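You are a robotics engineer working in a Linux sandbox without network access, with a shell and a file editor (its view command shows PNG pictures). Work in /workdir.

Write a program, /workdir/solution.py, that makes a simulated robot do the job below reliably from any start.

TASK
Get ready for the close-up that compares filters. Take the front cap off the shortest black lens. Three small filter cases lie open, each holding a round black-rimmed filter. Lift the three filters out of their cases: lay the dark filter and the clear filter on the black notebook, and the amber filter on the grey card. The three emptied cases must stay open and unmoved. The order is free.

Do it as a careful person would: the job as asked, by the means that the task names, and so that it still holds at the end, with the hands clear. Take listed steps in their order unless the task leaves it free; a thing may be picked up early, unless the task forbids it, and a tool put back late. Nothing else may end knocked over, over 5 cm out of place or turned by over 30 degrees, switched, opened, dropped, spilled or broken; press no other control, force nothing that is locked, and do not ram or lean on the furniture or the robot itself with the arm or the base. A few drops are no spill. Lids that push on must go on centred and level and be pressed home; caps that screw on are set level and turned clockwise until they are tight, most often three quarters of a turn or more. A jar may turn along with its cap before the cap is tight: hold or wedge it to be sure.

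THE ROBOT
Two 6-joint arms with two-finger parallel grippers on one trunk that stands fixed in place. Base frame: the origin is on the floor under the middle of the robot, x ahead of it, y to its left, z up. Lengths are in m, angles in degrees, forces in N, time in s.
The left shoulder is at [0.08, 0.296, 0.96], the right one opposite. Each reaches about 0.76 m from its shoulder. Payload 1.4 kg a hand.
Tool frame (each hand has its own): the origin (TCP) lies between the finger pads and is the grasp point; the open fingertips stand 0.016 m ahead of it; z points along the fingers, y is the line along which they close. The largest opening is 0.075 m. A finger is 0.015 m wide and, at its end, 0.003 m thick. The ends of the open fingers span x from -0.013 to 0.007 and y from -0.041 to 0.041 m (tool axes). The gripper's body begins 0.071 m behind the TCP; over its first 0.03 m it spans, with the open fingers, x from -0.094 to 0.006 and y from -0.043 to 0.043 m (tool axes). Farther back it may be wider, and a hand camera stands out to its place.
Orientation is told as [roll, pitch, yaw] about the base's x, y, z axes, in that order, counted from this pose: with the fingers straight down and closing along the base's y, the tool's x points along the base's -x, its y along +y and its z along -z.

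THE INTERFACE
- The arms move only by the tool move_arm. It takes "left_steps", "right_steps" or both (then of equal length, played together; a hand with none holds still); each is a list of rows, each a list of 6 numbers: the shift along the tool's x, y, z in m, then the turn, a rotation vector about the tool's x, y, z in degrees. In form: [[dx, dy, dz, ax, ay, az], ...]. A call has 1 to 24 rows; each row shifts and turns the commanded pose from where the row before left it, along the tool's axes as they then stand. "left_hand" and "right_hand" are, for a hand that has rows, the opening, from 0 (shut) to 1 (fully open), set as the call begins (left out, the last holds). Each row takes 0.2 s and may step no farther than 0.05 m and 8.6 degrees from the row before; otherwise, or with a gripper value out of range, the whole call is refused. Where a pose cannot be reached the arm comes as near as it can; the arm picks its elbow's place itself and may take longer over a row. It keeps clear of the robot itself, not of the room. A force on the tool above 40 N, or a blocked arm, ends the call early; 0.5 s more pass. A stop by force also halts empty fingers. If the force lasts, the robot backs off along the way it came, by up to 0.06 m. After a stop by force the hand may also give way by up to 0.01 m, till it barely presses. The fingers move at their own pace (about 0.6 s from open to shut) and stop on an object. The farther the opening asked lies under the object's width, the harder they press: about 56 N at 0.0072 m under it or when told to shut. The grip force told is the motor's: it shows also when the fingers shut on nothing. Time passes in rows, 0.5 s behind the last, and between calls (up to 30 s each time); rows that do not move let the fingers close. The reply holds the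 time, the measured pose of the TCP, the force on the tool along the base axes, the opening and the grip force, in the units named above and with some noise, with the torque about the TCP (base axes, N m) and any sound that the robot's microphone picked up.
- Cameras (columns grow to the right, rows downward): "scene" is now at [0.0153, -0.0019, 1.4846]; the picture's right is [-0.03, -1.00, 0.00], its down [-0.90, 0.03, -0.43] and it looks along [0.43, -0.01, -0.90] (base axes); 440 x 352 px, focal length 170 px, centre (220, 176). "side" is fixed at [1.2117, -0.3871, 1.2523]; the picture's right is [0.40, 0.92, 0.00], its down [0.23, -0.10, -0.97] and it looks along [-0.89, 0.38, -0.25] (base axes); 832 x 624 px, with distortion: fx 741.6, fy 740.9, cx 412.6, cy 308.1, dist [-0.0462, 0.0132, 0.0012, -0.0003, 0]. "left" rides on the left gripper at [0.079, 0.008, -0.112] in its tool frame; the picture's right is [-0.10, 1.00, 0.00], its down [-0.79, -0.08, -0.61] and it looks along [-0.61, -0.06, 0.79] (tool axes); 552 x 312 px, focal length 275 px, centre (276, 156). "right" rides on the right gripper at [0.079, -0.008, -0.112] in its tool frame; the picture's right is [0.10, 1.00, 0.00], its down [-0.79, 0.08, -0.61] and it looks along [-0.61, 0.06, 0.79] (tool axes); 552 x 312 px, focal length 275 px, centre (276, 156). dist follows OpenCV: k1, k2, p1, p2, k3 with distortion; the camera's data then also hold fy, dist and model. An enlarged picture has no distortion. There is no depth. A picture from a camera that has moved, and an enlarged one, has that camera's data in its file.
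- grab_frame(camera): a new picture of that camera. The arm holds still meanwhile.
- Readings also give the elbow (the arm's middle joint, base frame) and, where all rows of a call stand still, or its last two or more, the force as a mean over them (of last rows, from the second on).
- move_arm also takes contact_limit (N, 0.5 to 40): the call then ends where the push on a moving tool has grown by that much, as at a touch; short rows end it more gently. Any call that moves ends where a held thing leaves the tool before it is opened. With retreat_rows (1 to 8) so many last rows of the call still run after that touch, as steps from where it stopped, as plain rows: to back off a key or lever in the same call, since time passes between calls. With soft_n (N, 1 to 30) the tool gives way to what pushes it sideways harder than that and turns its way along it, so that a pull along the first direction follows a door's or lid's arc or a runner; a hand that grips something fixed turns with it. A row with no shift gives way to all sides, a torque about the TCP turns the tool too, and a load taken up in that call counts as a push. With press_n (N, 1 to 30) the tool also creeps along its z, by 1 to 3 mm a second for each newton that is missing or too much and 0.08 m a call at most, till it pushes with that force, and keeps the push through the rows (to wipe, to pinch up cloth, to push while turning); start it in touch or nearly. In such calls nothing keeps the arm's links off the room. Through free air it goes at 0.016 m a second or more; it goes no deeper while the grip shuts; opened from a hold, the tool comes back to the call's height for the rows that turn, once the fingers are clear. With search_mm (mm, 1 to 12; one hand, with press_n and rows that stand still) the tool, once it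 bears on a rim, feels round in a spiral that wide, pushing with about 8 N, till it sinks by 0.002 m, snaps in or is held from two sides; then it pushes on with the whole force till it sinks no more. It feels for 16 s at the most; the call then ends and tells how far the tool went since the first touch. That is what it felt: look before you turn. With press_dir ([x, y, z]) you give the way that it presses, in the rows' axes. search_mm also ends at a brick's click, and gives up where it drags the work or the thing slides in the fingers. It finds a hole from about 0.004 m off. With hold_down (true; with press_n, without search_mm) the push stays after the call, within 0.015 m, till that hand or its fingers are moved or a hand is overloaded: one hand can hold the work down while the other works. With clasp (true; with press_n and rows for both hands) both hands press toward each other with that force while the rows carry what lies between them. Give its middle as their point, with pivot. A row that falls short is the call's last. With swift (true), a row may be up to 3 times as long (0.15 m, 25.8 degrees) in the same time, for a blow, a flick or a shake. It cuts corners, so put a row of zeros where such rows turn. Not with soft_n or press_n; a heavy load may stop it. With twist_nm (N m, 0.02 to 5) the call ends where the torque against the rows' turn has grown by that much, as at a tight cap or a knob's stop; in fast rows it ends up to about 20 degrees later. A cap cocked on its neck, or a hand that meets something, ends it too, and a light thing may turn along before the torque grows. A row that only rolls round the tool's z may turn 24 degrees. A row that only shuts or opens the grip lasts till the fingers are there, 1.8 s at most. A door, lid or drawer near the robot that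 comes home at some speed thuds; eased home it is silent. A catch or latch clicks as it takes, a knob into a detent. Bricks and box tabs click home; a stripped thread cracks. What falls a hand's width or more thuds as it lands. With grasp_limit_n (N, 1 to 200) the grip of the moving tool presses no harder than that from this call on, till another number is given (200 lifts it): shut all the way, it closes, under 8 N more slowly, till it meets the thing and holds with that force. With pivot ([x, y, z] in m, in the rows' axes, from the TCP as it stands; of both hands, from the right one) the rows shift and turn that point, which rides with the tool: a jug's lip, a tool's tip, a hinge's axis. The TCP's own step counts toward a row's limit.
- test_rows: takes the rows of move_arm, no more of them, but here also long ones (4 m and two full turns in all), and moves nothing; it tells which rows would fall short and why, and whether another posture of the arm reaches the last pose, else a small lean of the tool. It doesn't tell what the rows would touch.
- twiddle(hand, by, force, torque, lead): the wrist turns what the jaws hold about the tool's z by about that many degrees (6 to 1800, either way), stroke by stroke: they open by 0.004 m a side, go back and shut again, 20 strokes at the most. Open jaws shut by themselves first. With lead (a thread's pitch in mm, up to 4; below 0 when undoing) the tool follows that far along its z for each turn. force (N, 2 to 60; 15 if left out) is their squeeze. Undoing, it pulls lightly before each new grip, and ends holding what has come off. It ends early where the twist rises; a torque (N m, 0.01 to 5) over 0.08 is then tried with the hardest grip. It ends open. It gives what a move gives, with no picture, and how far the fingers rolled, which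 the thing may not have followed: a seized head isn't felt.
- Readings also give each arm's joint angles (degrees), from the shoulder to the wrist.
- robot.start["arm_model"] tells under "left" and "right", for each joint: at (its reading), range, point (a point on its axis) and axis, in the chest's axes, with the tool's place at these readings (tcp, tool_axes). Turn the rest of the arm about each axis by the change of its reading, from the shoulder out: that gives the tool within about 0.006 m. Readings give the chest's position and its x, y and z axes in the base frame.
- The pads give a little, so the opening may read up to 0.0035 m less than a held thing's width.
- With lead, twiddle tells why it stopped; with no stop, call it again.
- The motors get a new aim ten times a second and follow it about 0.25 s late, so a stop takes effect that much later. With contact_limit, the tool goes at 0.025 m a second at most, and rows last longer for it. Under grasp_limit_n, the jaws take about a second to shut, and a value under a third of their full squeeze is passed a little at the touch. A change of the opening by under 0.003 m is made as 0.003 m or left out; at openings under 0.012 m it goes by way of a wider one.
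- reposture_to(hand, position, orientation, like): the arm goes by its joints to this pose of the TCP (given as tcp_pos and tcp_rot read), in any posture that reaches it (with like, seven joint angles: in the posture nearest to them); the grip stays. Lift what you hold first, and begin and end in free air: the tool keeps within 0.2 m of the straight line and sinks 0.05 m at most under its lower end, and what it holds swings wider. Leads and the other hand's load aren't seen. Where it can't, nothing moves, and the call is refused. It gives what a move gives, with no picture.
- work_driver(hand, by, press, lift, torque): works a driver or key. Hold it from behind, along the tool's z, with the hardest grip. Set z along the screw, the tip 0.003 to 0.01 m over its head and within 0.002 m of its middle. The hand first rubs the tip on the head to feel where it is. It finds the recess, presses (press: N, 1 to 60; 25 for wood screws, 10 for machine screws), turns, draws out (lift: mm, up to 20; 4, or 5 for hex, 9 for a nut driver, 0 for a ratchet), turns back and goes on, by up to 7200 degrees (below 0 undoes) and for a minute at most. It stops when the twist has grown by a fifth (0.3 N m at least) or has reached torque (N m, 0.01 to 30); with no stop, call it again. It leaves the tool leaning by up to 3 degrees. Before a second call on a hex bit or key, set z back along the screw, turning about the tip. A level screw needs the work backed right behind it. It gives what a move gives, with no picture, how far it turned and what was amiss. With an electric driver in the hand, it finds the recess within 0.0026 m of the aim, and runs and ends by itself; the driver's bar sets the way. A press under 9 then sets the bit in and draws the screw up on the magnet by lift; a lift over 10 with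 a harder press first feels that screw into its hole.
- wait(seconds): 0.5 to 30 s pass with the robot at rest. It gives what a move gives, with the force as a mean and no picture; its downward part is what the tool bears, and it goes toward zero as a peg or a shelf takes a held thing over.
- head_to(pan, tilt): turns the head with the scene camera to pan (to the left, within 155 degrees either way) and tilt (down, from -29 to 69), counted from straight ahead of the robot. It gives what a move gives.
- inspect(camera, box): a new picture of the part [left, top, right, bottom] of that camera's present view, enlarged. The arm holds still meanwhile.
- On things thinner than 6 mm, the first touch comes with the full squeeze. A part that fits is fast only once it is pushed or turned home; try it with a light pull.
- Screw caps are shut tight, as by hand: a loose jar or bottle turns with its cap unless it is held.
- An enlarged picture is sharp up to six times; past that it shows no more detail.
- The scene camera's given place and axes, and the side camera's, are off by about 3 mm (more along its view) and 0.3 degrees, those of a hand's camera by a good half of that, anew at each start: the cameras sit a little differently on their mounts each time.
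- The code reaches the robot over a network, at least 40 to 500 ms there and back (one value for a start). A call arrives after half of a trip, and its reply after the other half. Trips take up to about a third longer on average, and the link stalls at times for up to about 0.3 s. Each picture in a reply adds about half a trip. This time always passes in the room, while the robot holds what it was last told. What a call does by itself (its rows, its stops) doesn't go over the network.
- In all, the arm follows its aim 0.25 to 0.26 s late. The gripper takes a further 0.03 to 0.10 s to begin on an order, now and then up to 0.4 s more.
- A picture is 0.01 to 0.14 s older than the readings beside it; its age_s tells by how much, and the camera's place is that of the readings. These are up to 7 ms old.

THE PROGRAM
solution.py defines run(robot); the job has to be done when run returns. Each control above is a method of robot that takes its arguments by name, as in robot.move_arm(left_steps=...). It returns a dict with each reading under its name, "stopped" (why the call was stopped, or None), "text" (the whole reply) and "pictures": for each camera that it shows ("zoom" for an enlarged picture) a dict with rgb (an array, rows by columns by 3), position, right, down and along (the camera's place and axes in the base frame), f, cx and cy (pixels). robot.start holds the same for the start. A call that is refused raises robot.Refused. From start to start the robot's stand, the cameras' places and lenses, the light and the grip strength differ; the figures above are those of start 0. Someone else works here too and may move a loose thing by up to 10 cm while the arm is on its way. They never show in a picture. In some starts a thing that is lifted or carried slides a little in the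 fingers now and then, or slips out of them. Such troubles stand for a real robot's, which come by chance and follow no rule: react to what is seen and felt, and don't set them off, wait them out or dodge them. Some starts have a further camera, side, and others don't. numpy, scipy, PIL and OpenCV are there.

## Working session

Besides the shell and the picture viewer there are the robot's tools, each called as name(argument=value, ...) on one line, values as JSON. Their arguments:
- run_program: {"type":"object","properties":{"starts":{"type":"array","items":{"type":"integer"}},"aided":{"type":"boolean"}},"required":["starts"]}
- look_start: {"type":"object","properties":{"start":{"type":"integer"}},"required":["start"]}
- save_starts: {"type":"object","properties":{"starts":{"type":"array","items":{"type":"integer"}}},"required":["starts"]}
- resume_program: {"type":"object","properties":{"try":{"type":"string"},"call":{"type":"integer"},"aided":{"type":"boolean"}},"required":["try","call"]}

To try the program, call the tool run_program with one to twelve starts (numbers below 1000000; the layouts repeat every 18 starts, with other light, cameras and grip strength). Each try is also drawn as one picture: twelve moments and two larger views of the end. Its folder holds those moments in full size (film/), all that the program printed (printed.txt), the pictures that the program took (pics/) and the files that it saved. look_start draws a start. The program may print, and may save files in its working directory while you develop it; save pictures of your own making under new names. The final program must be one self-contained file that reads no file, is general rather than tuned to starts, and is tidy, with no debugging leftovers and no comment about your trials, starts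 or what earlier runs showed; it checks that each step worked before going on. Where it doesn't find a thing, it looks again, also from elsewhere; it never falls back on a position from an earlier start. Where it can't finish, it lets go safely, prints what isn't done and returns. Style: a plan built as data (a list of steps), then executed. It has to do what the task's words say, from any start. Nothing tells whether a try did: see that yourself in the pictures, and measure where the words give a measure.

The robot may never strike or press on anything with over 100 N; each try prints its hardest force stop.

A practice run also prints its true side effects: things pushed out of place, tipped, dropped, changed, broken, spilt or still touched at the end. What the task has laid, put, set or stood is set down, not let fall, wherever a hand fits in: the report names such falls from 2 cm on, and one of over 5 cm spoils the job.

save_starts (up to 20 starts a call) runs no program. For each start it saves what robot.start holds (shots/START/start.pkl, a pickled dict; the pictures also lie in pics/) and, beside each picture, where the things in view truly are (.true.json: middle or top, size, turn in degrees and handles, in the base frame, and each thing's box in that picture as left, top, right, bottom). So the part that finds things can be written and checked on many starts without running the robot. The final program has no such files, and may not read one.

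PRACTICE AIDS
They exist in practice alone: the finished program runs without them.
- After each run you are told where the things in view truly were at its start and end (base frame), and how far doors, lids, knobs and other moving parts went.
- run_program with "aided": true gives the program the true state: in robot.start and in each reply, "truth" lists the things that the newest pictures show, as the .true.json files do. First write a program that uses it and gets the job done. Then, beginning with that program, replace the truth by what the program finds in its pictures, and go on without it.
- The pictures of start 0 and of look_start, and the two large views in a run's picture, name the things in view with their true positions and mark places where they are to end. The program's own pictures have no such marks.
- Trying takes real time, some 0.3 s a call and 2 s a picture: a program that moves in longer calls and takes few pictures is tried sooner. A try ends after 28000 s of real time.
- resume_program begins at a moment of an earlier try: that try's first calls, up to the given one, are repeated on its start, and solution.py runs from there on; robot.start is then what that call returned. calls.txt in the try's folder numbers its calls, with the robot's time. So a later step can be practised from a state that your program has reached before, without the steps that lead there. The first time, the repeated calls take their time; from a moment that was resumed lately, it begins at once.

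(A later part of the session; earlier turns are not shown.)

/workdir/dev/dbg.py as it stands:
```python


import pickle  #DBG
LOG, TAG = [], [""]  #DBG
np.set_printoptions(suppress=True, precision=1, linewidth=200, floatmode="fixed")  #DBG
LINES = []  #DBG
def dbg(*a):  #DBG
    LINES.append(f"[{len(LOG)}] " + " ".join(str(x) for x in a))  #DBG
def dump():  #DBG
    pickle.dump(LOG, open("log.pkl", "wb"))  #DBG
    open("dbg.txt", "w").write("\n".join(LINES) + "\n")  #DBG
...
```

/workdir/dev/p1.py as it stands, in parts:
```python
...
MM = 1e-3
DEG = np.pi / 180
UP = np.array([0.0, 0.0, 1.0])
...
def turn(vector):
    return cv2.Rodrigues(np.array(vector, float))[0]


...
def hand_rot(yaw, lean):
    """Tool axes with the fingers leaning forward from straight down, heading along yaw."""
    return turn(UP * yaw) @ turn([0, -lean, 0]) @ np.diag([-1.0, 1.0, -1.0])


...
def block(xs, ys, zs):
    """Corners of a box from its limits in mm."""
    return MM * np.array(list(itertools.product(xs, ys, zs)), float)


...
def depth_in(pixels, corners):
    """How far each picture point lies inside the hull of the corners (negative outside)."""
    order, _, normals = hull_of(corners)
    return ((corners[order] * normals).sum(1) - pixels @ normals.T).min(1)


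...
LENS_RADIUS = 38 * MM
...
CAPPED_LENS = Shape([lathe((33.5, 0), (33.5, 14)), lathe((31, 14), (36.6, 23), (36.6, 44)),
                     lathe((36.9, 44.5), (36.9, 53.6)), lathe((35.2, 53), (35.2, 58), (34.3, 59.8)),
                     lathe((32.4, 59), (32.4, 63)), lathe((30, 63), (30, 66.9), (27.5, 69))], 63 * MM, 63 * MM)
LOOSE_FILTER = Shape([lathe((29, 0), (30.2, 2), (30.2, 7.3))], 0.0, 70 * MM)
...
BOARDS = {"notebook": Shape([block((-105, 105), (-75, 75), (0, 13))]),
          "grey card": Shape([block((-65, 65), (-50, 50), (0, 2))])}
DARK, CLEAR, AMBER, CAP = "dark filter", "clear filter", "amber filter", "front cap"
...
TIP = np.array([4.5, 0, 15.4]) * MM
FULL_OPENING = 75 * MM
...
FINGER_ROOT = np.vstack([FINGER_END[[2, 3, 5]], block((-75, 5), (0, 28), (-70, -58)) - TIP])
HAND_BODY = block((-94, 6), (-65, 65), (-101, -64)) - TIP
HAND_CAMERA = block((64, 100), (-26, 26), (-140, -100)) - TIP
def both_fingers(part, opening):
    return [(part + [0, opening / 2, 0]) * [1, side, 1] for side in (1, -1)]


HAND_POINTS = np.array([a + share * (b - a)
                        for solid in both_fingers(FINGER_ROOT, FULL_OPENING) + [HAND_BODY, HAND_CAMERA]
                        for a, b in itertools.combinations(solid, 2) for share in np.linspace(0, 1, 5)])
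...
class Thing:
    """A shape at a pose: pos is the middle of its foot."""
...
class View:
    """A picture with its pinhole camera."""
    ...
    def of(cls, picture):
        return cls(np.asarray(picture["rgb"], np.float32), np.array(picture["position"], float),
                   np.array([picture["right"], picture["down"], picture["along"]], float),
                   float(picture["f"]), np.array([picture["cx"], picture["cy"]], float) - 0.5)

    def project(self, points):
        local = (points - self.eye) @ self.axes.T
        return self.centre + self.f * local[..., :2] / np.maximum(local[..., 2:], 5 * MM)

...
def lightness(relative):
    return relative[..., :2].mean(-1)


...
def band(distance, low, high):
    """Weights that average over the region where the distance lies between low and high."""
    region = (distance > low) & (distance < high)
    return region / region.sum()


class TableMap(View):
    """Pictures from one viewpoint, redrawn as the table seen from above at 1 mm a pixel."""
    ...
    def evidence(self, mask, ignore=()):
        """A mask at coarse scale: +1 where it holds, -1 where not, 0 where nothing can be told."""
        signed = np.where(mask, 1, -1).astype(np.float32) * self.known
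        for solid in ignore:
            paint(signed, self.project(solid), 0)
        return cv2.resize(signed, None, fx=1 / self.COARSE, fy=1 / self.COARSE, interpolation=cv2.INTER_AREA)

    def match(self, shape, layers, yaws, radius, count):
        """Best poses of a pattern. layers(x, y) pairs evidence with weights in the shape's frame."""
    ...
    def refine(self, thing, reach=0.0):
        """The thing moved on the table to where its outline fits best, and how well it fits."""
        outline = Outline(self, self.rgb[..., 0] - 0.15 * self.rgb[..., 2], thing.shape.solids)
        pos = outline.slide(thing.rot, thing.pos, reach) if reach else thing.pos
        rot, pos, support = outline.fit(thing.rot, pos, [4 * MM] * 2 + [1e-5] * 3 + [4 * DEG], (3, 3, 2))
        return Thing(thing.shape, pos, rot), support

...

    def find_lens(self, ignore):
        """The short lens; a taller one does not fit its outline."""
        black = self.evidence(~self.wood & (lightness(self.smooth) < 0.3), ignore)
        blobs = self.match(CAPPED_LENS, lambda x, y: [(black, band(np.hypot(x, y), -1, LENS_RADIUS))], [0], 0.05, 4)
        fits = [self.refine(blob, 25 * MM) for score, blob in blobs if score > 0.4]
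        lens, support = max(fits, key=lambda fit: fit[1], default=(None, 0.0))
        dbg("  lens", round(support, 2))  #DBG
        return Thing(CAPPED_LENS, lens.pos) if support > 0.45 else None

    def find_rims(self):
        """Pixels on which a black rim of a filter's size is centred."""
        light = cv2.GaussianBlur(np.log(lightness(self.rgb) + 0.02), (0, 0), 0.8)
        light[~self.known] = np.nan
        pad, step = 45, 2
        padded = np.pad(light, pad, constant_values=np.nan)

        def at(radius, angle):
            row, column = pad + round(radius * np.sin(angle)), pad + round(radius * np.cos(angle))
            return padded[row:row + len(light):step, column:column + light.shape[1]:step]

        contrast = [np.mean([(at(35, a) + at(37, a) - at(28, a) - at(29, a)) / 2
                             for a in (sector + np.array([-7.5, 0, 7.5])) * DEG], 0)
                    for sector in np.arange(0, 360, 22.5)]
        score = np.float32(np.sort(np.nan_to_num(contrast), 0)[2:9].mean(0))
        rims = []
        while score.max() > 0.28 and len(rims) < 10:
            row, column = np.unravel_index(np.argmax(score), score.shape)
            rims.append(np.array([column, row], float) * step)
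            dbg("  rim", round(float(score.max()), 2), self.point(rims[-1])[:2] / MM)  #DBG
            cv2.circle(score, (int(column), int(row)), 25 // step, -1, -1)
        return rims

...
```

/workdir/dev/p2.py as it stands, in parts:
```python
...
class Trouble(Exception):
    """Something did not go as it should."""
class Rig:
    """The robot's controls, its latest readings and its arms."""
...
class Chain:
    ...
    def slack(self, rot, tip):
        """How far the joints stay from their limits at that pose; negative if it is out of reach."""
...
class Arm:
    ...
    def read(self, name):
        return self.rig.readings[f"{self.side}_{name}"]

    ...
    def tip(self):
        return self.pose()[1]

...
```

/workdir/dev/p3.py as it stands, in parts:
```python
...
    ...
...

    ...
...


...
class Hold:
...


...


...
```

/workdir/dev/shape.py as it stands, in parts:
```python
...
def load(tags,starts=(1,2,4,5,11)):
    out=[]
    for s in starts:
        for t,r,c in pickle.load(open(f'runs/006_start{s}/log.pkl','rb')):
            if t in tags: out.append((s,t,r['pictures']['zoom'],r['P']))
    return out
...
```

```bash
    @property
    def width(self):
        return self.read("gripper_width")

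    def holds_disc(self):
        return -5 * MM < self.width - 2 * DISC_RADIUS < 1.5 * MM and self.read("finger_force") > 3

    def play(self, rows, **options):
        for first in range(0, len(rows), 24):
            reply = self.rig.call("move_arm", **{f"{self.side}_steps": rows[first:first + 24]}, **options)
            if reply["stopped"] or "out of reach" in reply["text"]:
                self.aim = self.pose()
                raise Trouble(f"the {self.side} arm stopped: {reply['stopped'] or 'out of reach'}")

    def move(self, *poses, pace=35 * MM):
        """Aim along straight legs, each eased in and out, at no more than pace a row."""
        rows = []
        for end_rot, end_tip in poses:
            start_rot, start_tip = rot, tip = self.aim
            swing = turn_vector(end_rot @ start_rot.T)
            length = max(np.linalg.norm(end_tip - start_tip) / pace, np.linalg.norm(swing) / (8 * DEG))
            count = 1 + int(np.pi / 2 * length)
            for share in (1 - np.cos(np.arange(1, count + 1) * np.pi / count)) / 2:
                next_rot, next_tip = turn(swing * share) @ start_rot, start_tip + share * (end_tip - start_tip)
                shift = next_tip - next_rot @ TIP - (tip - rot @ TIP)
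                rows.append(np.r_[shift @ rot, turn_vector(rot.T @ next_rot) / DEG].tolist())
                rot, tip = next_rot, next_tip
            self.aim = end_rot, end_tip
        self.play(rows)

    def shift(self, by, pace=12 * MM):
        self.move((self.aim[0], self.aim[1] + by), pace=pace)

    def relax(self):
        """Aim where the hand is, so that it stops pressing and friction holds it."""
        self.move(self.pose())

    def sink_to(self, rot, tip):
        """Come to a pose from above and from one side, so that friction and play act alike each time."""
        now_rot, now_tip = self.pose()
        rot, tip = rot @ now_rot.T @ self.aim[0], self.aim[1] + tip - now_tip
        aside = turn(rot @ [1.5 * DEG, 0, 1.5 * DEG]) @ rot, tip + 18 * MM * UP - 8 * MM * rot[:, 1]
        self.move(aside, (rot, tip + 14 * MM * UP), (rot, tip), pace=8 * MM)

    def touch_down(self, floor, normal):
        """Lower the hand until it stalls, which is expected with TIP at the floor point."""
        gaps = [(self.tip - floor) @ normal]
        while gaps[-1] > -25 * MM and len(gaps) < 30:
            self.shift(-normal * np.clip(gaps[-1] - 8 * MM, 3 * MM, 9 * MM))
            gaps.append((self.tip - floor) @ normal)
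            state(self, f"   down {gaps[-1] / MM:.1f}")  #DBG
            steps = 2 if gaps[-1] < 3 * MM else 3
            if len(gaps) > steps and gaps[-1 - steps] - gaps[-1] < steps * 0.6 * MM:
                self.relax()
                return
        raise Trouble("the hand met nothing to rest on")

    def grip(self, opening):
        self.play([[0.0] * 6], **{f"{self.side}_hand": opening / FULL_OPENING}, grasp_limit_n=GRIP_FORCE)

    def rise(self):
        """Straight up to where the hand passes over everything."""
        rot, tip = self.pose()
        self.move((rot, tip + UP * max(TRAVEL_HEIGHT - tip[2], 0)), pace=25 * MM)

    def park(self):
        """Beside the table and out of the head camera's view."""
        self.rise()
        self.move((hand_rot(self.sign * 45 * DEG, 20 * DEG), np.array([0.26, self.sign * 0.52, TRAVEL_HEIGHT + 0.01])))

    def own_solids(self):
        """The parts of the hand that its camera sees."""
        rot, tip = self.pose()
        solids = both_fingers(FINGER_END, self.width) + both_fingers(FINGER_ROOT, self.width) + [HAND_BODY]
        return [solid @ rot.T + tip for solid in solids]

    def look_at(self, points):
        """An enlarged picture of the points and of the fingertips, which tell where the camera sits."""
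        rot, tip = self.pose()
        ends = both_fingers(block((-8, 4), (0, 12), (-18, 6)), self.width)
        view = self.rig.zoom(self.side, self.camera.box_round(np.vstack([(points - tip) @ rot] + ends)))
        fingers = Outline(view, view.edge_image(tip), both_fingers(FINGER_END, self.width),
                          usable=lambda rim: rim[:, 2] > -16 * MM)
        _, pos, support = fingers.fit(rot, fingers.slide(rot, tip, 5 * MM), [3 * MM] * 3 + [1e-5] * 3,
                                      (3, 2, 1.5, 1, 1))
        if support > 0.65:
            self.mount_errors.append((pos - tip) @ rot)
        dbg("   fingers", (pos - tip) @ rot / MM, round(support, 2))  #DBG
        if self.mount_errors:
            view.eye = view.eye - rot @ np.median(self.mount_errors, 0)
        return view
'''
s=s.replace('''class Trouble(Exception):''','''TABLE_HEIGHT = 0.90
TRAVEL_HEIGHT = TABLE_HEIGHT + 0.10
GRIP_FORCE = 20.0


class Trouble(Exception):''')
open('dev/p2.py','w').write(s)
E
cat >> dev/dbg.py <<'E'
def state(arm, tag):  #DBG
    r, t = arm.pose()  #DBG
    dbg(tag, "w", arm.width, arm.read("finger_force"), "tip", t / MM, "lag", (t - arm.aim[1]) / MM, "F", arm.read("ft_force"))  #DBG
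E
cat > dev/p3.py <<'E'


# ---------------------------------------------------------------------------- what is where

class Table:
    """Everything found on the table, gathered from one or more maps."""

    def __init__(self, last_seen):
        self.last_seen = last_seen
        self.boards, self.cases, self.lens, self.discs = {}, [], None, {}
        self.rims, self.bare = [], None

    def things(self, but=None):
        loose = [disc for name, disc in self.discs.items() if name != but and is_loose(disc)]
        return [*self.boards.values(), *self.cases, *filter(None, [self.lens]), *loose]

    def surface(self, point):
        """The height on which a disc would lie there."""
        return max([board.top for board in self.boards.values() if board.inside(point) > 0], default=TABLE_HEIGHT)

    def add(self, chart):
        if len(self.cases) < len(FILTERS):
            self.cases += [case for case in chart.find_cases()
                           if all(apart(case.pos, other.pos) > 0.05 for other in self.cases)]
        for name in BOARDS:
            board = self.boards.get(name) or chart.find_board(name, [thing.corners for thing in self.things()])
            if board:
                self.boards[name] = board
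        self.lens = self.lens or chart.find_lens([thing.corners for thing in self.things()])
        for pixel in chart.find_rims():
            self.add_rim(chart, pixel)
        if self.bare is None:
            self.bare = chart.bare_spots()
        self.name_discs()

    def add_rim(self, chart, pixel):
        if self.lens and depth_in(pixel[None], chart.project(self.lens.corners)) > 10:
            return
        height = self.surface(chart.point(pixel))
        pos = chart.point(pixel, height - TABLE_HEIGHT + DISC_HEIGHT / 2) - UP * DISC_HEIGHT / 2
        disc, ground = Thing(LOOSE_FILTER, pos), chart.colour(pixel, 36, 40)
        for case in self.cases:
            if apart(case.pos, pos) < 8 * MM:
                disc, ground = Thing(CASED_FILTER, case.pos, case.rot), CASE_FLOOR
        if all(apart(disc.pos, other.pos) > 25 * MM for other, _ in self.rims):
            self.rims.append((disc, disc_kinds(chart.colour(pixel, 3, 20), ground)))

    def name_discs(self):
        """Tell which rim is which disc, by colour and by where each disc was last seen."""
        def cost(name, rim):
            if rim is None:
                return 2.5 if name in self.last_seen or name != CAP else 0.0
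            disc, kinds = rim
            strayed = apart(disc.pos, self.last_seen[name]) if name in self.last_seen else 0.1
            return 1.5 * (name not in kinds) + min(strayed, 0.4) / 0.3

        names = FILTERS + (CAP,)
        best = min(itertools.permutations(self.rims[:5] + [None] * len(names), len(names)),
                   key=lambda rims: sum(map(cost, names, rims)))
        self.discs = {name: rim[0] for name, rim in zip(names, best) if rim}
        if CAP in self.discs:
            self.discs[CAP] = Thing(LOOSE_CAP, self.discs[CAP].pos)
        elif self.lens:
            self.discs[CAP] = self.lens

    def missing(self):
        lacking = [name for name in (*BOARDS, *FILTERS) if name not in {**self.boards, **self.discs}]
        lacking += ["a case"] * (len(self.cases) < len(FILTERS)) + ["the lens"] * (self.lens is None)
        return lacking + [CAP] * (CAP in self.last_seen and self.discs.get(CAP) is self.lens)

    def room(self, point, name, onto):
        """The gap that a disc laid at the point has to other things and to the edge of its board."""
        board = self.boards.get(onto)
        gaps = [thing.inside(point)[0] * (1 if thing is board else -1) for thing in self.things(but=name)]
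        return min(gaps, default=0.0) - DISC_RADIUS


def is_loose(disc):
    return disc.shape in (LOOSE_FILTER, LOOSE_CAP)


def charts(rig):
    """Maps of the table from one viewpoint after another: the head first, then the hands."""
    for pan, tilt in ((0, 52), (10, 60)):
        rig.call("head_to", pan=pan, tilt=tilt)
        whole = rig.picture("scene")
        tiles = [block((330, 740), (y - 190, y + 190), (0,)) + UP * TABLE_HEIGHT for y in (-370, 0, 370)]
        yield TableMap([rig.zoom("scene", whole.box_round(tile)) for tile in tiles], TABLE_HEIGHT)
    for arm, y in itertools.product(rig.arms, (0.36, 0.12)):
        arm.move((hand_rot(0, 12 * DEG), np.array([0.42, arm.sign * y, TRAVEL_HEIGHT + 0.03])))
        chart = TableMap([rig.picture(arm.side)], TABLE_HEIGHT, arm.own_solids())
        arm.park()
        yield chart


def survey(rig, last_seen):
    """Look until everything is found or no viewpoint is left."""
    table = Table(last_seen)
    for chart in charts(rig):
        table.add(chart)
        dbg("SURVEY", {k: (d.pos / MM, is_loose(d)) for k, d in table.discs.items()}, {k: (d.pos / MM, round(d.yaw / DEG)) for k, d in table.boards.items()}, [c.pos[:2] / MM for c in table.cases], [k for _, k in table.rims], table.missing())  #DBG
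        if not table.missing():
            break
    last_seen.update({name: disc.pos for name, disc in table.discs.items() if disc is not table.lens})
    return table


# ---------------------------------------------------------------------------- choosing how to hold

LOOK_FROM = np.array([-35, 0, 45]) * MM


@dataclass
class Hold:
    """Which arm takes a disc, with what lean of the fingers, and their heading as they take it."""
    arm: Arm
    lean: float
    heading: float


def lens_gap(table, rot, tip):
    """How near the hand comes to the lens at that pose."""
    if table.lens is None:
        return np.inf
    points = HAND_POINTS @ rot.T + tip - table.lens.pos
    return np.maximum(np.hypot(points[:, 0], points[:, 1]) - LENS_RADIUS, points[:, 2] - CAPPED_LENS.top).min()


def best_heading(table, arm, lean, thing):
    """The cost and heading of the best way to bring the fingers down round a thing."""
    tip = thing.pos + UP * thing.shape.ledge
    outward = np.arctan2(*(tip - arm.chain.points[0])[1::-1])
    options = []
    for heading in outward + np.arange(-60, 61, 10) * DEG:
        rot, across = hand_rot(heading, lean), turn(UP * heading)[:, 1]
        cost = abs(heading - outward) / (60 * DEG)
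        if thing is not table.lens:
            gap = lens_gap(table, rot, tip)
            cost += np.inf if gap < 8 * MM else max(30 * MM - gap, 0) / (8 * MM)
        if thing.shape is CASED_FILTER:
            skew = abs((heading - thing.yaw + 45 * DEG) % (90 * DEG) - 45 * DEG)
            cost += max(22 * DEG - skew, 0) / (15 * DEG)
        elif is_loose(thing):
            fingers = tip + np.outer([1, -1], across) * (thing.shape.opening / 2 + 2 * MM)
            cost += 2 * sum(other.inside(fingers).max() > -5 * MM for other in table.things()
                            if other.top > tip[2] + 3 * MM and apart(other.pos, tip) > 5 * MM)
        options.append((cost, heading))
    for cost, heading in sorted(options):
        rot, look = hand_rot(heading, lean), tip + turn(UP * heading) @ LOOK_FROM
        if (cost < np.inf and arm.chain.slack(rot, tip + 30 * MM * UP) > 7 * DEG
                and arm.chain.slack(rot, np.r_[look[:2], max(look[2], TRAVEL_HEIGHT)]) > 6 * DEG
                and arm.chain.slack(rot, np.r_[tip[:2], TRAVEL_HEIGHT]) > 3 * DEG):
            return cost, heading
    return np.inf, outward


def choose_hold(rig, table, disc, spots):
    """The handiest way to take the disc that also lets it be laid at one of the spots."""
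    options = []
    for arm, lean in itertools.product(rig.arms, np.arange(24, 45, 4) * DEG):
        cost, heading = best_heading(table, arm, lean, disc)
        for rank, spot in enumerate(spots if cost < np.inf else ()):
            there, _ = best_heading(table, arm, lean, Thing(LOOSE_FILTER, spot))
            if there < np.inf:
                options.append((cost + there + rank + lean / (10 * DEG), Hold(arm, lean, heading)))
                break
    if not options:
        raise Trouble("no arm reaches both the disc and its place")
    return min(options, key=lambda option: option[0])[1]


def spread_out(points, count):
    """The first so many points that keep a distance from each other."""
    chosen = []
    for point in points:
        if len(chosen) < count and all(apart(point, other) > 25 * MM for other in chosen):
            chosen.append(point)
    return chosen


def table_spots(table, name, near):
    """Bare places for a disc, the nearest first."""
    points = sorted(table.bare, key=lambda point: apart(point, near))[:400]
    return spread_out((point for point in points if table.room(point, name, "table") > 20 * MM), 6)


def board_spots(table, step):
    """Free places on the step's board, the wished one first."""
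    board = table.boards[step.onto]
    grid = sorted(itertools.product(np.arange(-72, 73, 6) * MM, np.arange(-36, 37, 6) * MM),
                  key=lambda xy: apart(xy, (step.along, 0)))
    points = (board.pos + board.rot @ [x, y, board.shape.top] for x, y in grid)
    return spread_out((point for point in points if table.room(point, step.disc, step.onto) > 14 * MM), 6)


# ---------------------------------------------------------------------------- taking and laying

def sight(arm, guess, reach, tilt_spread):
    """Where the hand camera sees a thing that is within reach of the guess, in the arm's readings."""
    shape = guess.shape
    view = arm.look_at(np.vstack([guess.corners + (reach + 3 * MM) * side for side in (*LEVEL[:2], *-LEVEL[:2])]))

    def off_the_latch(rim):
        return (rim[:, 0] > -36 * MM) | (abs(rim[:, 1]) > 12 * MM)

    outline = Outline(view, view.edge_image(guess.pos, is_loose(guess)), shape.solids, arm.own_solids(),
                      off_the_latch if shape is CASED_FILTER else None)
    spread = [10 * MM] * 3 + [tilt_spread] * 2 + [6 * DEG if shape is CASED_FILTER else 1e-5]
    rot, pos, support = outline.fit(guess.rot, outline.slide(guess.rot, guess.pos, reach), spread)
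    dbg("  sight", pos / MM, turn_vector(rot) / DEG, round(support, 2))  #DBG
    if support < (0.55 if shape is CASED_FILTER else 0.42):
        raise Trouble("the hand camera does not find it where it was")
    return Thing(shape, pos, rot)


def stance(hold, seen, place):
    """The hand's pose at a place that is given ahead of, to the left of and above a thing's foot."""
    frame = tilt_of(seen.rot) @ turn(UP * hold.heading)
    return frame @ hand_rot(0, hold.lean), seen.pos + frame @ place


def off_stance(hold, seen, place):
    """How far the hand is off that pose: ahead, to the left, above, and in roll."""
    frame = tilt_of(seen.rot) @ turn(UP * hold.heading)
    (rot, tip), (now_rot, now_tip) = stance(hold, seen, place), hold.arm.pose()
    return np.r_[(now_tip - tip) @ frame, turn_vector(now_rot @ rot.T) @ frame[:, 0]]


def straddle(hold, seen):
    """Bring the open fingertips to rest on either side of the disc; None if they came down wrong."""
    arm, shape = hold.arm, seen.shape
    hover, rest = np.array([-3 * MM, 0, shape.top + 8 * MM]), np.array([-1.5 * MM, 0, shape.ledge + 1.5 * MM])
    play = shape.opening / 2 - DISC_RADIUS
    for tries in range(7):
        arm.sink_to(*stance(hold, seen, hover + UP * (8 * MM if tries == 0 else 0)))
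        seen = sight(arm, seen, 6 * MM, 1.5 * DEG)
        off = off_stance(hold, seen, hover)
        dbg(" hover", off / [MM, MM, MM, DEG])  #DBG
        if (abs(off) < np.array([2 * MM, 0.4 * play + 0.4 * MM, 4 * MM, 0.7 * DEG]) * (1 + tries / 8)).all():
            break
    else:
        raise Trouble("the hand does not settle over it")
    arm.touch_down(stance(hold, seen, rest)[1], seen.rot[:, 2])
    dbg(" rest", off_stance(hold, seen, rest) / [MM, MM, MM, DEG])  #DBG
    sight(arm, seen, 3 * MM, 0.7 * DEG)  #DBG
    return seen, abs(off_stance(hold, seen, rest)[2]) < 2.2 * MM


def take(table, hold, disc):
    """Grip the disc by its rim. Returns the height of TIP over the disc's underside."""
    arm, shape = hold.arm, disc.shape
    seen = Thing(shape, disc.pos + arm.offset, arm.tilt @ disc.rot)
    rot, tip = stance(hold, seen, LOOK_FROM + UP * shape.top)
    arm.grip(FULL_OPENING)
    arm.move((rot, np.r_[tip[:2], max(tip[2], TRAVEL_HEIGHT)]), (rot, tip))
    arm.grip(shape.opening)
    seen = sight(arm, seen, 25 * MM, 3.5 * DEG if shape is CASED_FILTER else 1.7 * DEG)
    for _ in range(3):
        seen, rests = straddle(hold, seen)
        if rests:
            arm.grip(0)
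            state(arm, " shut")  #DBG
            if arm.holds_disc():
                break
            arm.grip(shape.opening + 4 * MM)
        arm.shift(UP * 25 * MM)
        arm.grip(shape.opening)
        seen = sight(arm, seen, 10 * MM, 1.5 * DEG)
    else:
        raise Trouble("the fingers do not close on its rim")
    arm.offset = seen.pos - disc.pos
    if shape is CASED_FILTER:
        arm.tilt = tilt_of(seen.rot)
    return (arm.tip - seen.pos) @ seen.rot[:, 2] - (shape.top - DISC_HEIGHT)


def carry(table, hold, name, grip_height, spot):
    """Bring the held disc to just over the spot, no higher than the things on the way demand."""
    arm = hold.arm
    _, heading = best_heading(table, arm, hold.lean, Thing(LOOSE_FILTER, spot))
    way = np.linspace(arm.tip - arm.offset, spot, 30)
    tops = [thing.top for thing in table.things(but=name) if thing.inside(way).max() > -DISC_RADIUS - 12 * MM]
    height = max(tops + [spot[2]]) + 10 * MM + grip_height + arm.offset[2]
    for _ in range(3):
        if arm.tip[2] < height - 2 * MM:
            arm.shift(UP * (height - arm.tip[2] + max(arm.aim[1][2] - arm.tip[2] - 5 * MM, 0) * 0 + 4 * MM), pace=8 * MM)
            state(arm, " up")  #DBG
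    if not arm.holds_disc():
        raise Trouble("it slipped out of the fingers")
    arm.rig.picture(arm.side)  #DBG
    arm.move((arm.tilt @ hand_rot(heading, hold.lean), np.r_[(spot + arm.offset)[:2], arm.aim[1][2]]), pace=18 * MM)
    state(arm, " over")  #DBG
    if not arm.holds_disc():
        raise Trouble("it slipped out of the fingers")


def ground_is_right(table, arm, spot, onto):
    """Whether the hand camera sees the board, or else bare wood, all round the spot."""
    view = arm.rig.picture(arm.side)
    if onto in table.boards:
        board = table.boards[onto]
        half = board.shape.solids[0].max(0) - [15 * MM, 15 * MM, 0]
        grid = np.array(list(itertools.product(np.linspace(-1, 1, 25), np.linspace(-1, 1, 25), [1]))) * half
        points = grid @ board.rot.T + board.pos
        points = points[np.linalg.norm(points - spot, axis=1) < 0.09]
    else:
        points = spot + np.vstack([lathe((radius, 0)) for radius in (10, 20, 30, 38)])
    pixels = view.project(spot + arm.offset + (points - spot) @ arm.tilt.T)
    visible = view.margin(pixels) > 2
    for solid in arm.own_solids() + [lathe((37, -10), (37, 8)) @ arm.tilt.T + arm.tip]:
        visible &= depth_in(pixels, view.project(solid)) < -4
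    wood = is_wood(sample(cv2.GaussianBlur(against_wood(view.rgb), (0, 0), 1.0), pixels))[visible]
    wrong = wood if onto in table.boards else ~wood
    dbg(" ground", wrong.sum(), "of", len(wrong))  #DBG
    return wrong.sum() <= 0.08 * len(wrong)


def release(arm, floor):
    """Set what is held down by touch, let go and lift the fingers clear of it."""
    arm.touch_down(np.r_[arm.tip[:2], floor], UP)
    arm.grip(arm.width + 10 * MM)
    arm.shift(UP * 25 * MM)


def fetch(rig, table, step):
    """Take the step's disc and lay it in its place, or on the bare table if that place has gone."""
    disc = table.discs[step.disc]
    spare = [(spot, "table") for spot in table_spots(table, step.disc, disc.pos)]
    wished = [(spot, step.onto) for spot in board_spots(table, step)] if step.onto in BOARDS else spare
    hold = choose_hold(rig, table, disc, [spot for spot, _ in wished])
    arm, grip_height = hold.arm, 0.0
    dbg("FETCH", step.disc, arm.side, round(hold.lean / DEG), round(hold.heading / DEG), [s / MM for s, _ in wished[:2]])  #DBG

    def within_reach(places):
        return [(spot, onto) for spot, onto in places
                if best_heading(table, arm, hold.lean, Thing(LOOSE_FILTER, spot))[0] < np.inf]

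    places = within_reach(wished)[:1] + within_reach(spare)
    try:
        grip_height = take(table, hold, disc)
        table.last_seen[step.disc] = disc.pos
        for spot, onto in places:
            carry(table, hold, step.disc, grip_height, spot)
            if ground_is_right(table, arm, spot, onto):
                break
    finally:
        if arm.holds_disc():
            table.last_seen[step.disc] = arm.tip - arm.offset
            release(arm, table.surface(arm.tip - arm.offset) + arm.offset[2] + grip_height)


# ---------------------------------------------------------------------------- the plan

@dataclass
class Step:
    """Lay a disc on a board, so far along it from its middle, or on the bare table."""
    disc: str
    onto: str
    along: float = 0.0


PLAN = [Step(AMBER, "grey card"),
        Step(CAP, "table"),
        Step(CLEAR, "notebook", 42 * MM),
        Step(DARK, "notebook", -42 * MM)]
TRIES = 4


def is_in_view(table, step):
    return step.disc in table.discs and (step.onto == "table" or step.onto in table.boards)


def is_done(table, step):
    if not is_in_view(table, step):
        return False
    disc = table.discs[step.disc]
    return is_loose(disc) and table.room(disc.pos, step.disc, step.onto) > -1 * MM


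def run(robot):
    rig, last_seen = Rig(robot), {}
    try:  #DBG
      for arm in rig.arms:
        arm.park()
      table = survey(rig, last_seen)
      for step in PLAN * 2:
        for _ in range(TRIES):
            if is_done(table, step) or not is_in_view(table, step):
                break
            try:
                fetch(rig, table, step)
            except Trouble as trouble:
                print(f"{step.disc}: {trouble}")
                dbg("TROUBLE", trouble)  #DBG
            for arm in rig.arms:
                if arm.tip[0] > 0.3:
                    arm.park()
            table = survey(rig, last_seen)
      for step in PLAN:
        if not is_done(table, step):
            print(f"Not done: the {step.disc} is not seen lying on the {step.onto}.")
    finally:  #DBG
        dump()  #DBG
E
cat > dev/build.sh <<'E'
#!/bin/sh
cd /workdir
cat dev/p1.py dev/dbg.py dev/p2.py dev/p3.py > solution.py
python3 -c "import ast;ast.parse(open('solution.py').read())"
E
chmod +x dev/build.sh; dev/build.sh
cat > dev/off.py <<'E'
import pickle,time,sys
exec(open('/workdir/solution.py').read())
def tiles(d):
    L=pickle.load(open(d+'/log.pkl','rb')); out=[];cur=[]
    for c,a,r,t in L:
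        if c=='inspect' and a['camera']=='scene': cur.append(View.of(r['pictures']['zoom']))
        elif cur: out.append(cur); cur=[]
    if cur: out.append(cur)
    return out
class Rb: start=pickle.load(open('/workdir/shots/0/start.pkl','rb'))
E
cat > /tmp/t8.py <<'E'
exec(open('/workdir/dev/off.py').read())
rig=Rig(Rb)
def plan(T):
  for step in PLAN:
    t=time.time(); disc=T.discs[step.disc]
    sp=board_spots(T,step) if step.onto in BOARDS else table_spots(T,step.disc,disc.pos)
    h=choose_hold(rig,T,disc,sp)
    print('  ',step.disc,is_done(T,step),h.arm.side,round(h.lean/DEG),round(h.heading/DEG),[(np.round(s[:2]/MM).tolist(),[round(float(x),1) for x in best_heading(T,h.arm,h.lean,Thing(LOOSE_FILTER,s))*np.array([1,1/DEG])]) for s in sp[:3]],round(time.time()-t,1))
ls={}
for i,v in enumerate(tiles('runs/007_start0')):
    T=Table(ls); T.add(TableMap(v,0.9)); print({k:(d.pos/MM,is_loose(d)) for k,d in T.discs.items()},[k for _,k in T.rims],T.missing(),[is_done(T,s) for s in PLAN])
    if i==0: plan(T)
for s in(1,2):
    L=pickle.load(open(f'runs/006_start{s}/log.pkl','rb'))
    T=Table({}); T.add(TableMap([View.of(r['pictures']['zoom']) for t_,r,c in L if t_=='tile'],0.9)); print(T.missing()); plan(T)
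print('\n'.join(LINES[:12]))
E
python3 /tmp/t8.py
```

```text
{'dark filter': (array([515.3, 366.8, 900.0]), False), 'clear filter': (array([515.4, 266.1, 900.0]), False), 'amber filter': (array([ 516.1, -217.5,  900.0]), False), 'front cap': (array([ 487.2, -117.4,  900.0]), False)} [('dark filter', 'front cap'), ('clear filter',), ('amber filter',)] [] [False, False, False, False]
   amber filter False right 32 70 [([496.0, -339.0], [0.0, -5.1])] 0.2
   front cap False left 44 -44 [([490.0, -30.0], [0.5, -67.5]), ([420.0, -60.0], [0.0, -45.0]), ([530.0, -40.0], [2.7, -65.9])] 0.6
   clear filter False left 28 -24 [([540.0, 103.0], [0.0, -22.3]), ([558.0, 85.0], [inf, -23.3]), ([558.0, 121.0], [inf, -19.8])] 1.1
   dark filter False left 24 28 [([456.0, 103.0], [0.0, -26.4]), ([438.0, 85.0], [0.0, -29.6]), ([438.0, 121.0], [0.0, -25.3])] 0.9
{'dark filter': (array([515.3, 366.8, 900.0]), False), 'clear filter': (array([515.3, 266.1, 900.0]), False), 'amber filter': (array([ 499.5, -336.8,  902.0]), True), 'front cap': (array([ 487.2, -117.4,  900.0]), False)} [('amber filter',), ('dark filter', 'front cap'), ('clear filter',)] [] [np.True_, False, False, False]
{'dark filter': (array([515.3, 366.8, 900.0]), False), 'clear filter': (array([515.3, 266.1, 900.0]), False), 'amber filter': (array([ 499.5, -336.8,  902.0]), True), 'front cap': (array([450.6, -53.6, 900.0]), False)} [('amber filter',), ('dark filter', 'front cap'), ('clear filter',)] [] [np.True_, False, False, False]
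{'dark filter': (array([515.3, 366.8, 900.0]), False), 'clear filter': (array([543.3, 122.5, 913.0]), True), 'amber filter': (array([ 499.5, -336.8,  902.0]), True), 'front cap': (array([450.6, -53.6, 900.0]), False)} [('amber filter',), ('dark filter', 'front cap'), ('clear filter',)] [] [np.True_, False, np.True_, False]
{'dark filter': (array([467.5, 110.8, 913.0]), True), 'clear filter': (array([543.3, 122.5, 913.0]), True), 'amber filter': (array([ 499.5, -336.8,  902.0]), True), 'front cap': (array([450.6, -53.6, 900.0]), False)} [('amber filter',), ('dark filter', 'front cap'), ('clear filter',)] [] [np.True_, False, np.True_, np.True_]
[]
   amber filter False right 40 64 [([487.0, -390.0], [0.0, -11.9])] 0.2
   front cap False right 44 17 [([440.0, -90.0], [1.1, -31.1]), ([480.0, -80.0], [3.6, -32.3]), ([520.0, -90.0], [inf, 24.6])] 0.6
   clear filter False left 32 -22 [([531.0, 46.0], [0.0, -28.3]), ([549.0, 28.0], [inf, -29.0]), ([549.0, 64.0], [0.0, -25.7])] 1.2
   dark filter False left 24 21 [([447.0, 46.0], [0.0, -33.2]), ([429.0, 28.0], [0.0, -36.3]), ([429.0, 64.0], [0.0, -32.5])] 0.5
['the lens']
   amber filter False right 28 20 [([538.0, -336.0], [0.0, -4.3])] 0.6Traceback (most recent call last):
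  File "/tmp/t8.py", line 15, in <module>
    T=Table({}); T.add(TableMap([View.of(r['pictures']['zoom']) for t_,r,c in L if t_=='tile'],0.9)); print(T.missing()); plan(T)
                                                                                                                          ~~~~^^^
  File "/tmp/t8.py", line 5, in plan
    t=time.time(); disc=T.discs[step.disc]
                        ~~~~~~~^^^^^^^^^^^
KeyError: 'front cap'
```

```bash
cd /workdir && cat > /tmp/t9.py <<'E'
exec(open('/workdir/dev/off.py').read())
rig=Rig(Rb)
for s in(1,2,4,5,11):
    L=pickle.load(open(f'runs/006_start{s}/log.pkl','rb'))
    M=TableMap([View.of(r['pictures']['zoom']) for t_,r,c in L if t_=='tile'],0.9)
    T=Table({}); T.add(M)
    ig=[t.corners for t in T.things() if t is not T.lens]
    black = M.evidence(~M.wood & (lightness(M.smooth) < 0.3), ig)
    for sc,b in M.match(CAPPED_LENS, lambda x, y: [(black, band(np.hypot(x, y), -1, LENS_RADIUS))], [0], 0.05, 2):
        t,su=M.refine(b,25*MM); print(s,round(sc,2),b.pos/MM,t.pos/MM,round(su,2),round(t.yaw/DEG))
    if s==1:
        for lean in(28,36): print([ (h,round(lens_gap(T,hand_rot(h*DEG,lean*DEG),T.discs[AMBER].pos+UP*.006)/MM)) for h in range(-40,81,10)])
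    if s==2: cv2.imwrite('/tmp/m.png',(255*np.clip(M.rgb*[200,165,95]/255,0,1)**0.6).astype(np.uint8)[50:400,430:1130,::-1])
E
python3 /tmp/t9.py
```

```text
1 0.81 [ 489.9 -176.2  900.0] [ 477.4 -169.7  900.0] 0.52 0
1 0.07 [ 436.1 -156.4  900.0] [ 450.5 -166.8  900.0] 0.33 0
[(-40, 7), (-30, 3), (-20, -1), (-10, -1), (0, 1), (10, 7), (20, 10), (30, 9), (40, 8), (50, 9), (60, 13), (70, 20), (80, 24)]
[(-40, 1), (-30, -4), (-20, -6), (-10, -5), (0, -1), (10, 8), (20, 11), (30, 12), (40, 12), (50, 16), (60, 22), (70, 27), (80, 37)]
2 0.68 [ 546.4 -122.5  900.0] [ 529.0 -116.6  900.0] 0.45 1
2 0.34 [308.9 137.6 900.0] [320.4 141.8 900.0] 0.34 0
4 0.82 [ 492.7 -176.2  900.0] [ 481.1 -170.5  900.0] 0.57 0
4 0.02 [ 439.0 -156.4  900.0] [ 453.6 -167.3  900.0] 0.32 0
5 0.78 [ 552.1 -128.2  900.0] [ 536.7 -123.7  900.0] 0.78 -1
5 0.08 [306.1 117.8 900.0] [325.9 141.0 900.0] 0.31 0
11 0.74 [ 546.4 -119.7  900.0] [ 529.7 -115.3  900.0] 0.49 0
11 0.01 [699.1 590.0 900.0] [702.6 614.4 900.0] 0.34 0
```

View /tmp/m.png

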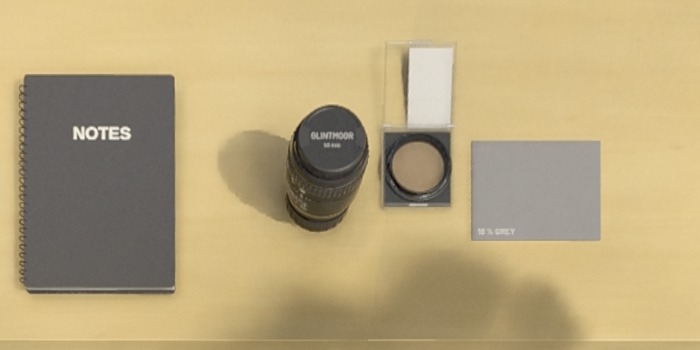

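```bash
cd /workdir && python3 - <<'E'
s=open('dev/p1.py').read()
a=s.index("    def find_lens(self"); b=s.index("    def find_rims")
s=s[:a]+'''    def find_lens(self, ignore):
        """The short lens; a taller one does not fit its silhouette."""
        black = self.evidence(~self.wood & (lightness(self.smooth) < 0.3), ignore)
        pixels = (np.argwhere(np.ones_like(black))[:, ::-1] + 0.5) * self.COARSE - 0.5
        best = 0.5, None
        for _, blob in self.match(CAPPED_LENS, lambda x, y: [(black, band(np.hypot(x, y), -1, LENS_RADIUS))],
                                  [0.0], 0.05, 3):
            lens = Thing(CAPPED_LENS, self.refine(blob, 25 * MM)[0].pos)
            depth = depth_in(pixels, self.project(lens.corners))
            score = black.ravel() @ (0.6 * band(depth, 0, np.inf) - 0.4 * band(depth, -12, -3))
            dbg("  lens", round(score, 2))  #DBG
            best = max(best, (score, lens), key=lambda pair: pair[0])
        return best[1]

'''+s[b:]
s=s.replace("return region / region.sum()","return region / max(region.sum(), 1)")
s=s.replace("both_fingers(FINGER_ROOT, FULL_OPENING)","both_fingers(FINGER_ROOT, LOOSE_FILTER.opening)")
s=s.replace("HAND_BODY = block((-94, 6), (-65, 65), (-101, -64)) - TIP","HAND_BODY = block((-94, 6), (-60, 60), (-101, -68)) - TIP")
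open('dev/p1.py','w').write(s)
s=open('dev/p3.py').read()
s=s.replace("cost += np.inf if gap < 8 * MM else max(30 * MM - gap, 0) / (8 * MM)","cost += np.inf if gap < 5 * MM else max(15 * MM - gap, 0) / (8 * MM)")
s=s.replace("""    for cost, heading in sorted(options):
        rot, look = hand_rot(heading, lean), tip + turn(UP * heading) @ LOOK_FROM
        if (cost < np.inf and arm.chain.slack(rot, tip + 30 * MM * UP) > 7 * DEG
                and arm.chain.slack(rot, np.r_[look[:2], max(look[2], TRAVEL_HEIGHT)]) > 6 * DEG
                and arm.chain.slack(rot, np.r_[tip[:2], TRAVEL_HEIGHT]) > 3 * DEG):
            return cost, heading
    return np.inf, outward
""","""    for cost, heading in sorted(options)[:7]:
        rot = hand_rot(heading, lean)
        if cost < np.inf and all(arm.chain.slack(rot, point) > 6 * DEG
                                 for point in (np.r_[tip[:2], TRAVEL_HEIGHT], tip)):
            return cost, heading
    return np.inf, outward
""")
a=s.index("def choose_hold"); b=s.index("def spread_out")
s=s[:a]+'''def rank_spots(table, arm, lean, spots):
    """The spots at which that arm can lay a disc, each with its cost, the handiest first."""
    costs = [best_heading(table, arm, lean, Thing(LOOSE_FILTER, spot))[0] + rank / 2 for rank, spot in enumerate(spots)]
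    return [(costs[k], spots[k]) for k in np.argsort(costs) if costs[k] < np.inf]


def choose_hold(rig, table, disc, spots):
    """The handiest way to take the disc that also lets it be laid at one of the spots."""
    best = np.inf, None
    arms = sorted(rig.arms, key=lambda arm: -arm.sign * disc.pos[1])
    for arm, lean in itertools.product(arms, np.arange(24, 45, 4) * DEG):
        cost, heading = best_heading(table, arm, lean, disc)
        cost += lean / (8 * DEG)
        if cost < best[0]:
            cost += min([there for there, _ in rank_spots(table, arm, lean, spots)], default=np.inf)
            best = min(best, (cost, Hold(arm, lean, heading)), key=lambda pair: pair[0])
    if best[1] is None:
        raise Trouble("no arm reaches both the disc and its place")
    return best[1]


'''+s[b:]
a=s.index("    spare = [(spot"); b=s.index("    try:\n        grip_height = take")
s=s[:a]+'''    spare = table_spots(table, step.disc, disc.pos)
    wished = board_spots(table, step) if step.onto in BOARDS else spare
    hold = choose_hold(rig, table, disc, wished)
    arm, grip_height = hold.arm, 0.0
    places = [(rank_spots(table, arm, hold.lean, wished)[0][1], step.onto)]
    places += [(spot, "table") for _, spot in rank_spots(table, arm, hold.lean, spare) if spot is not places[0][0]]
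    dbg("FETCH", step.disc, arm.side, round(hold.lean / DEG), round(hold.heading / DEG), places[0][0] / MM)  #DBG
'''+s[b:]
s=s.replace("height - arm.tip[2] + max(arm.aim[1][2] - arm.tip[2] - 5 * MM, 0) * 0 + 4 * MM","height - arm.tip[2] + 4 * MM")
open('dev/p3.py','w').write(s)
s=open('/tmp/t8.py').read()
s=s.replace("[(np.round(s[:2]/MM).tolist(),[round(float(x),1) for x in best_heading(T,h.arm,h.lean,Thing(LOOSE_FILTER,s))*np.array([1,1/DEG])]) for s in sp[:3]]","[(np.round(s[:2]/MM).tolist(),round(float(c),1),round(best_heading(T,h.arm,h.lean,Thing(LOOSE_FILTER,s))[1]/DEG)) for c,s in rank_spots(T,h.arm,h.lean,sp)[:2]]").replace("print('\\n'.join(LINES[:12]))","print([l[11:] for l in LINES if 'lens' in l])").replace("print({k:(d.pos/MM,is_loose(d)) for k,d in T.discs.items()},[k for _,k in T.rims],","print(")
open('/tmp/t8.py','w').write(s)
E
dev/build.sh; python3 /tmp/t8.py
```

```text
[] [False, False, False, False]
   amber filter False right 24 20 [([496.0, -339.0], 0.0, -5)] 0.2
   front cap False right 28 23 [([420.0, -60.0], 1.3, -16), ([420.0, -180.0], 2.0, 18)] 0.5
   clear filter False left 28 -24 [([540.0, 103.0], 0.0, -22), ([522.0, 85.0], 1.5, -25)] 0.7
   dark filter False left 24 28 [([456.0, 103.0], 0.0, -26), ([438.0, 85.0], 0.5, -30)] 0.4
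[] [np.True_, False, False, False]
[] [np.True_, False, False, False]
[] [np.True_, False, np.True_, False]
[] [np.True_, False, np.True_, np.True_]
[]
   amber filter False right 24 24 [([487.0, -390.0], 0.0, -12)] 0.2
   front cap False right 24 17 [([410.0, -230.0], 1.7, 21), ([480.0, -80.0], 2.1, 58)] 0.6
   clear filter False left 32 -22 [([531.0, 46.0], 0.0, -28), ([549.0, 64.0], 1.0, -26)] 0.8
   dark filter False left 24 21 [([447.0, 46.0], 0.0, -33), ([429.0, 28.0], 0.5, -36)] 0.4
[]
   amber filter False right 28 20 [([538.0, -336.0], 0.0, -4)] 0.3
   front cap False right 28 21 [([460.0, -170.0], 0.0, 18), ([440.0, -120.0], 2.0, 25)] 0.5
   clear filter False left 36 -24 [([581.0, 100.0], 0.0, -21), ([563.0, 82.0], 1.5, -23)] 1.0
   dark filter False left 28 7 [([497.0, 100.0], 0.0, -25), ([479.0, 82.0], 0.5, -27)] 0.5
['0.78', '0.14', '0.04', '0.79', '0.12', '0.1', '0.81', '0.11', '0.13', '0.81', '0.11', '0.13', '0.81', '0.06', '0.16', '0.79', '0.38', '0.15', '0.63', '0.23', '0.16']
```

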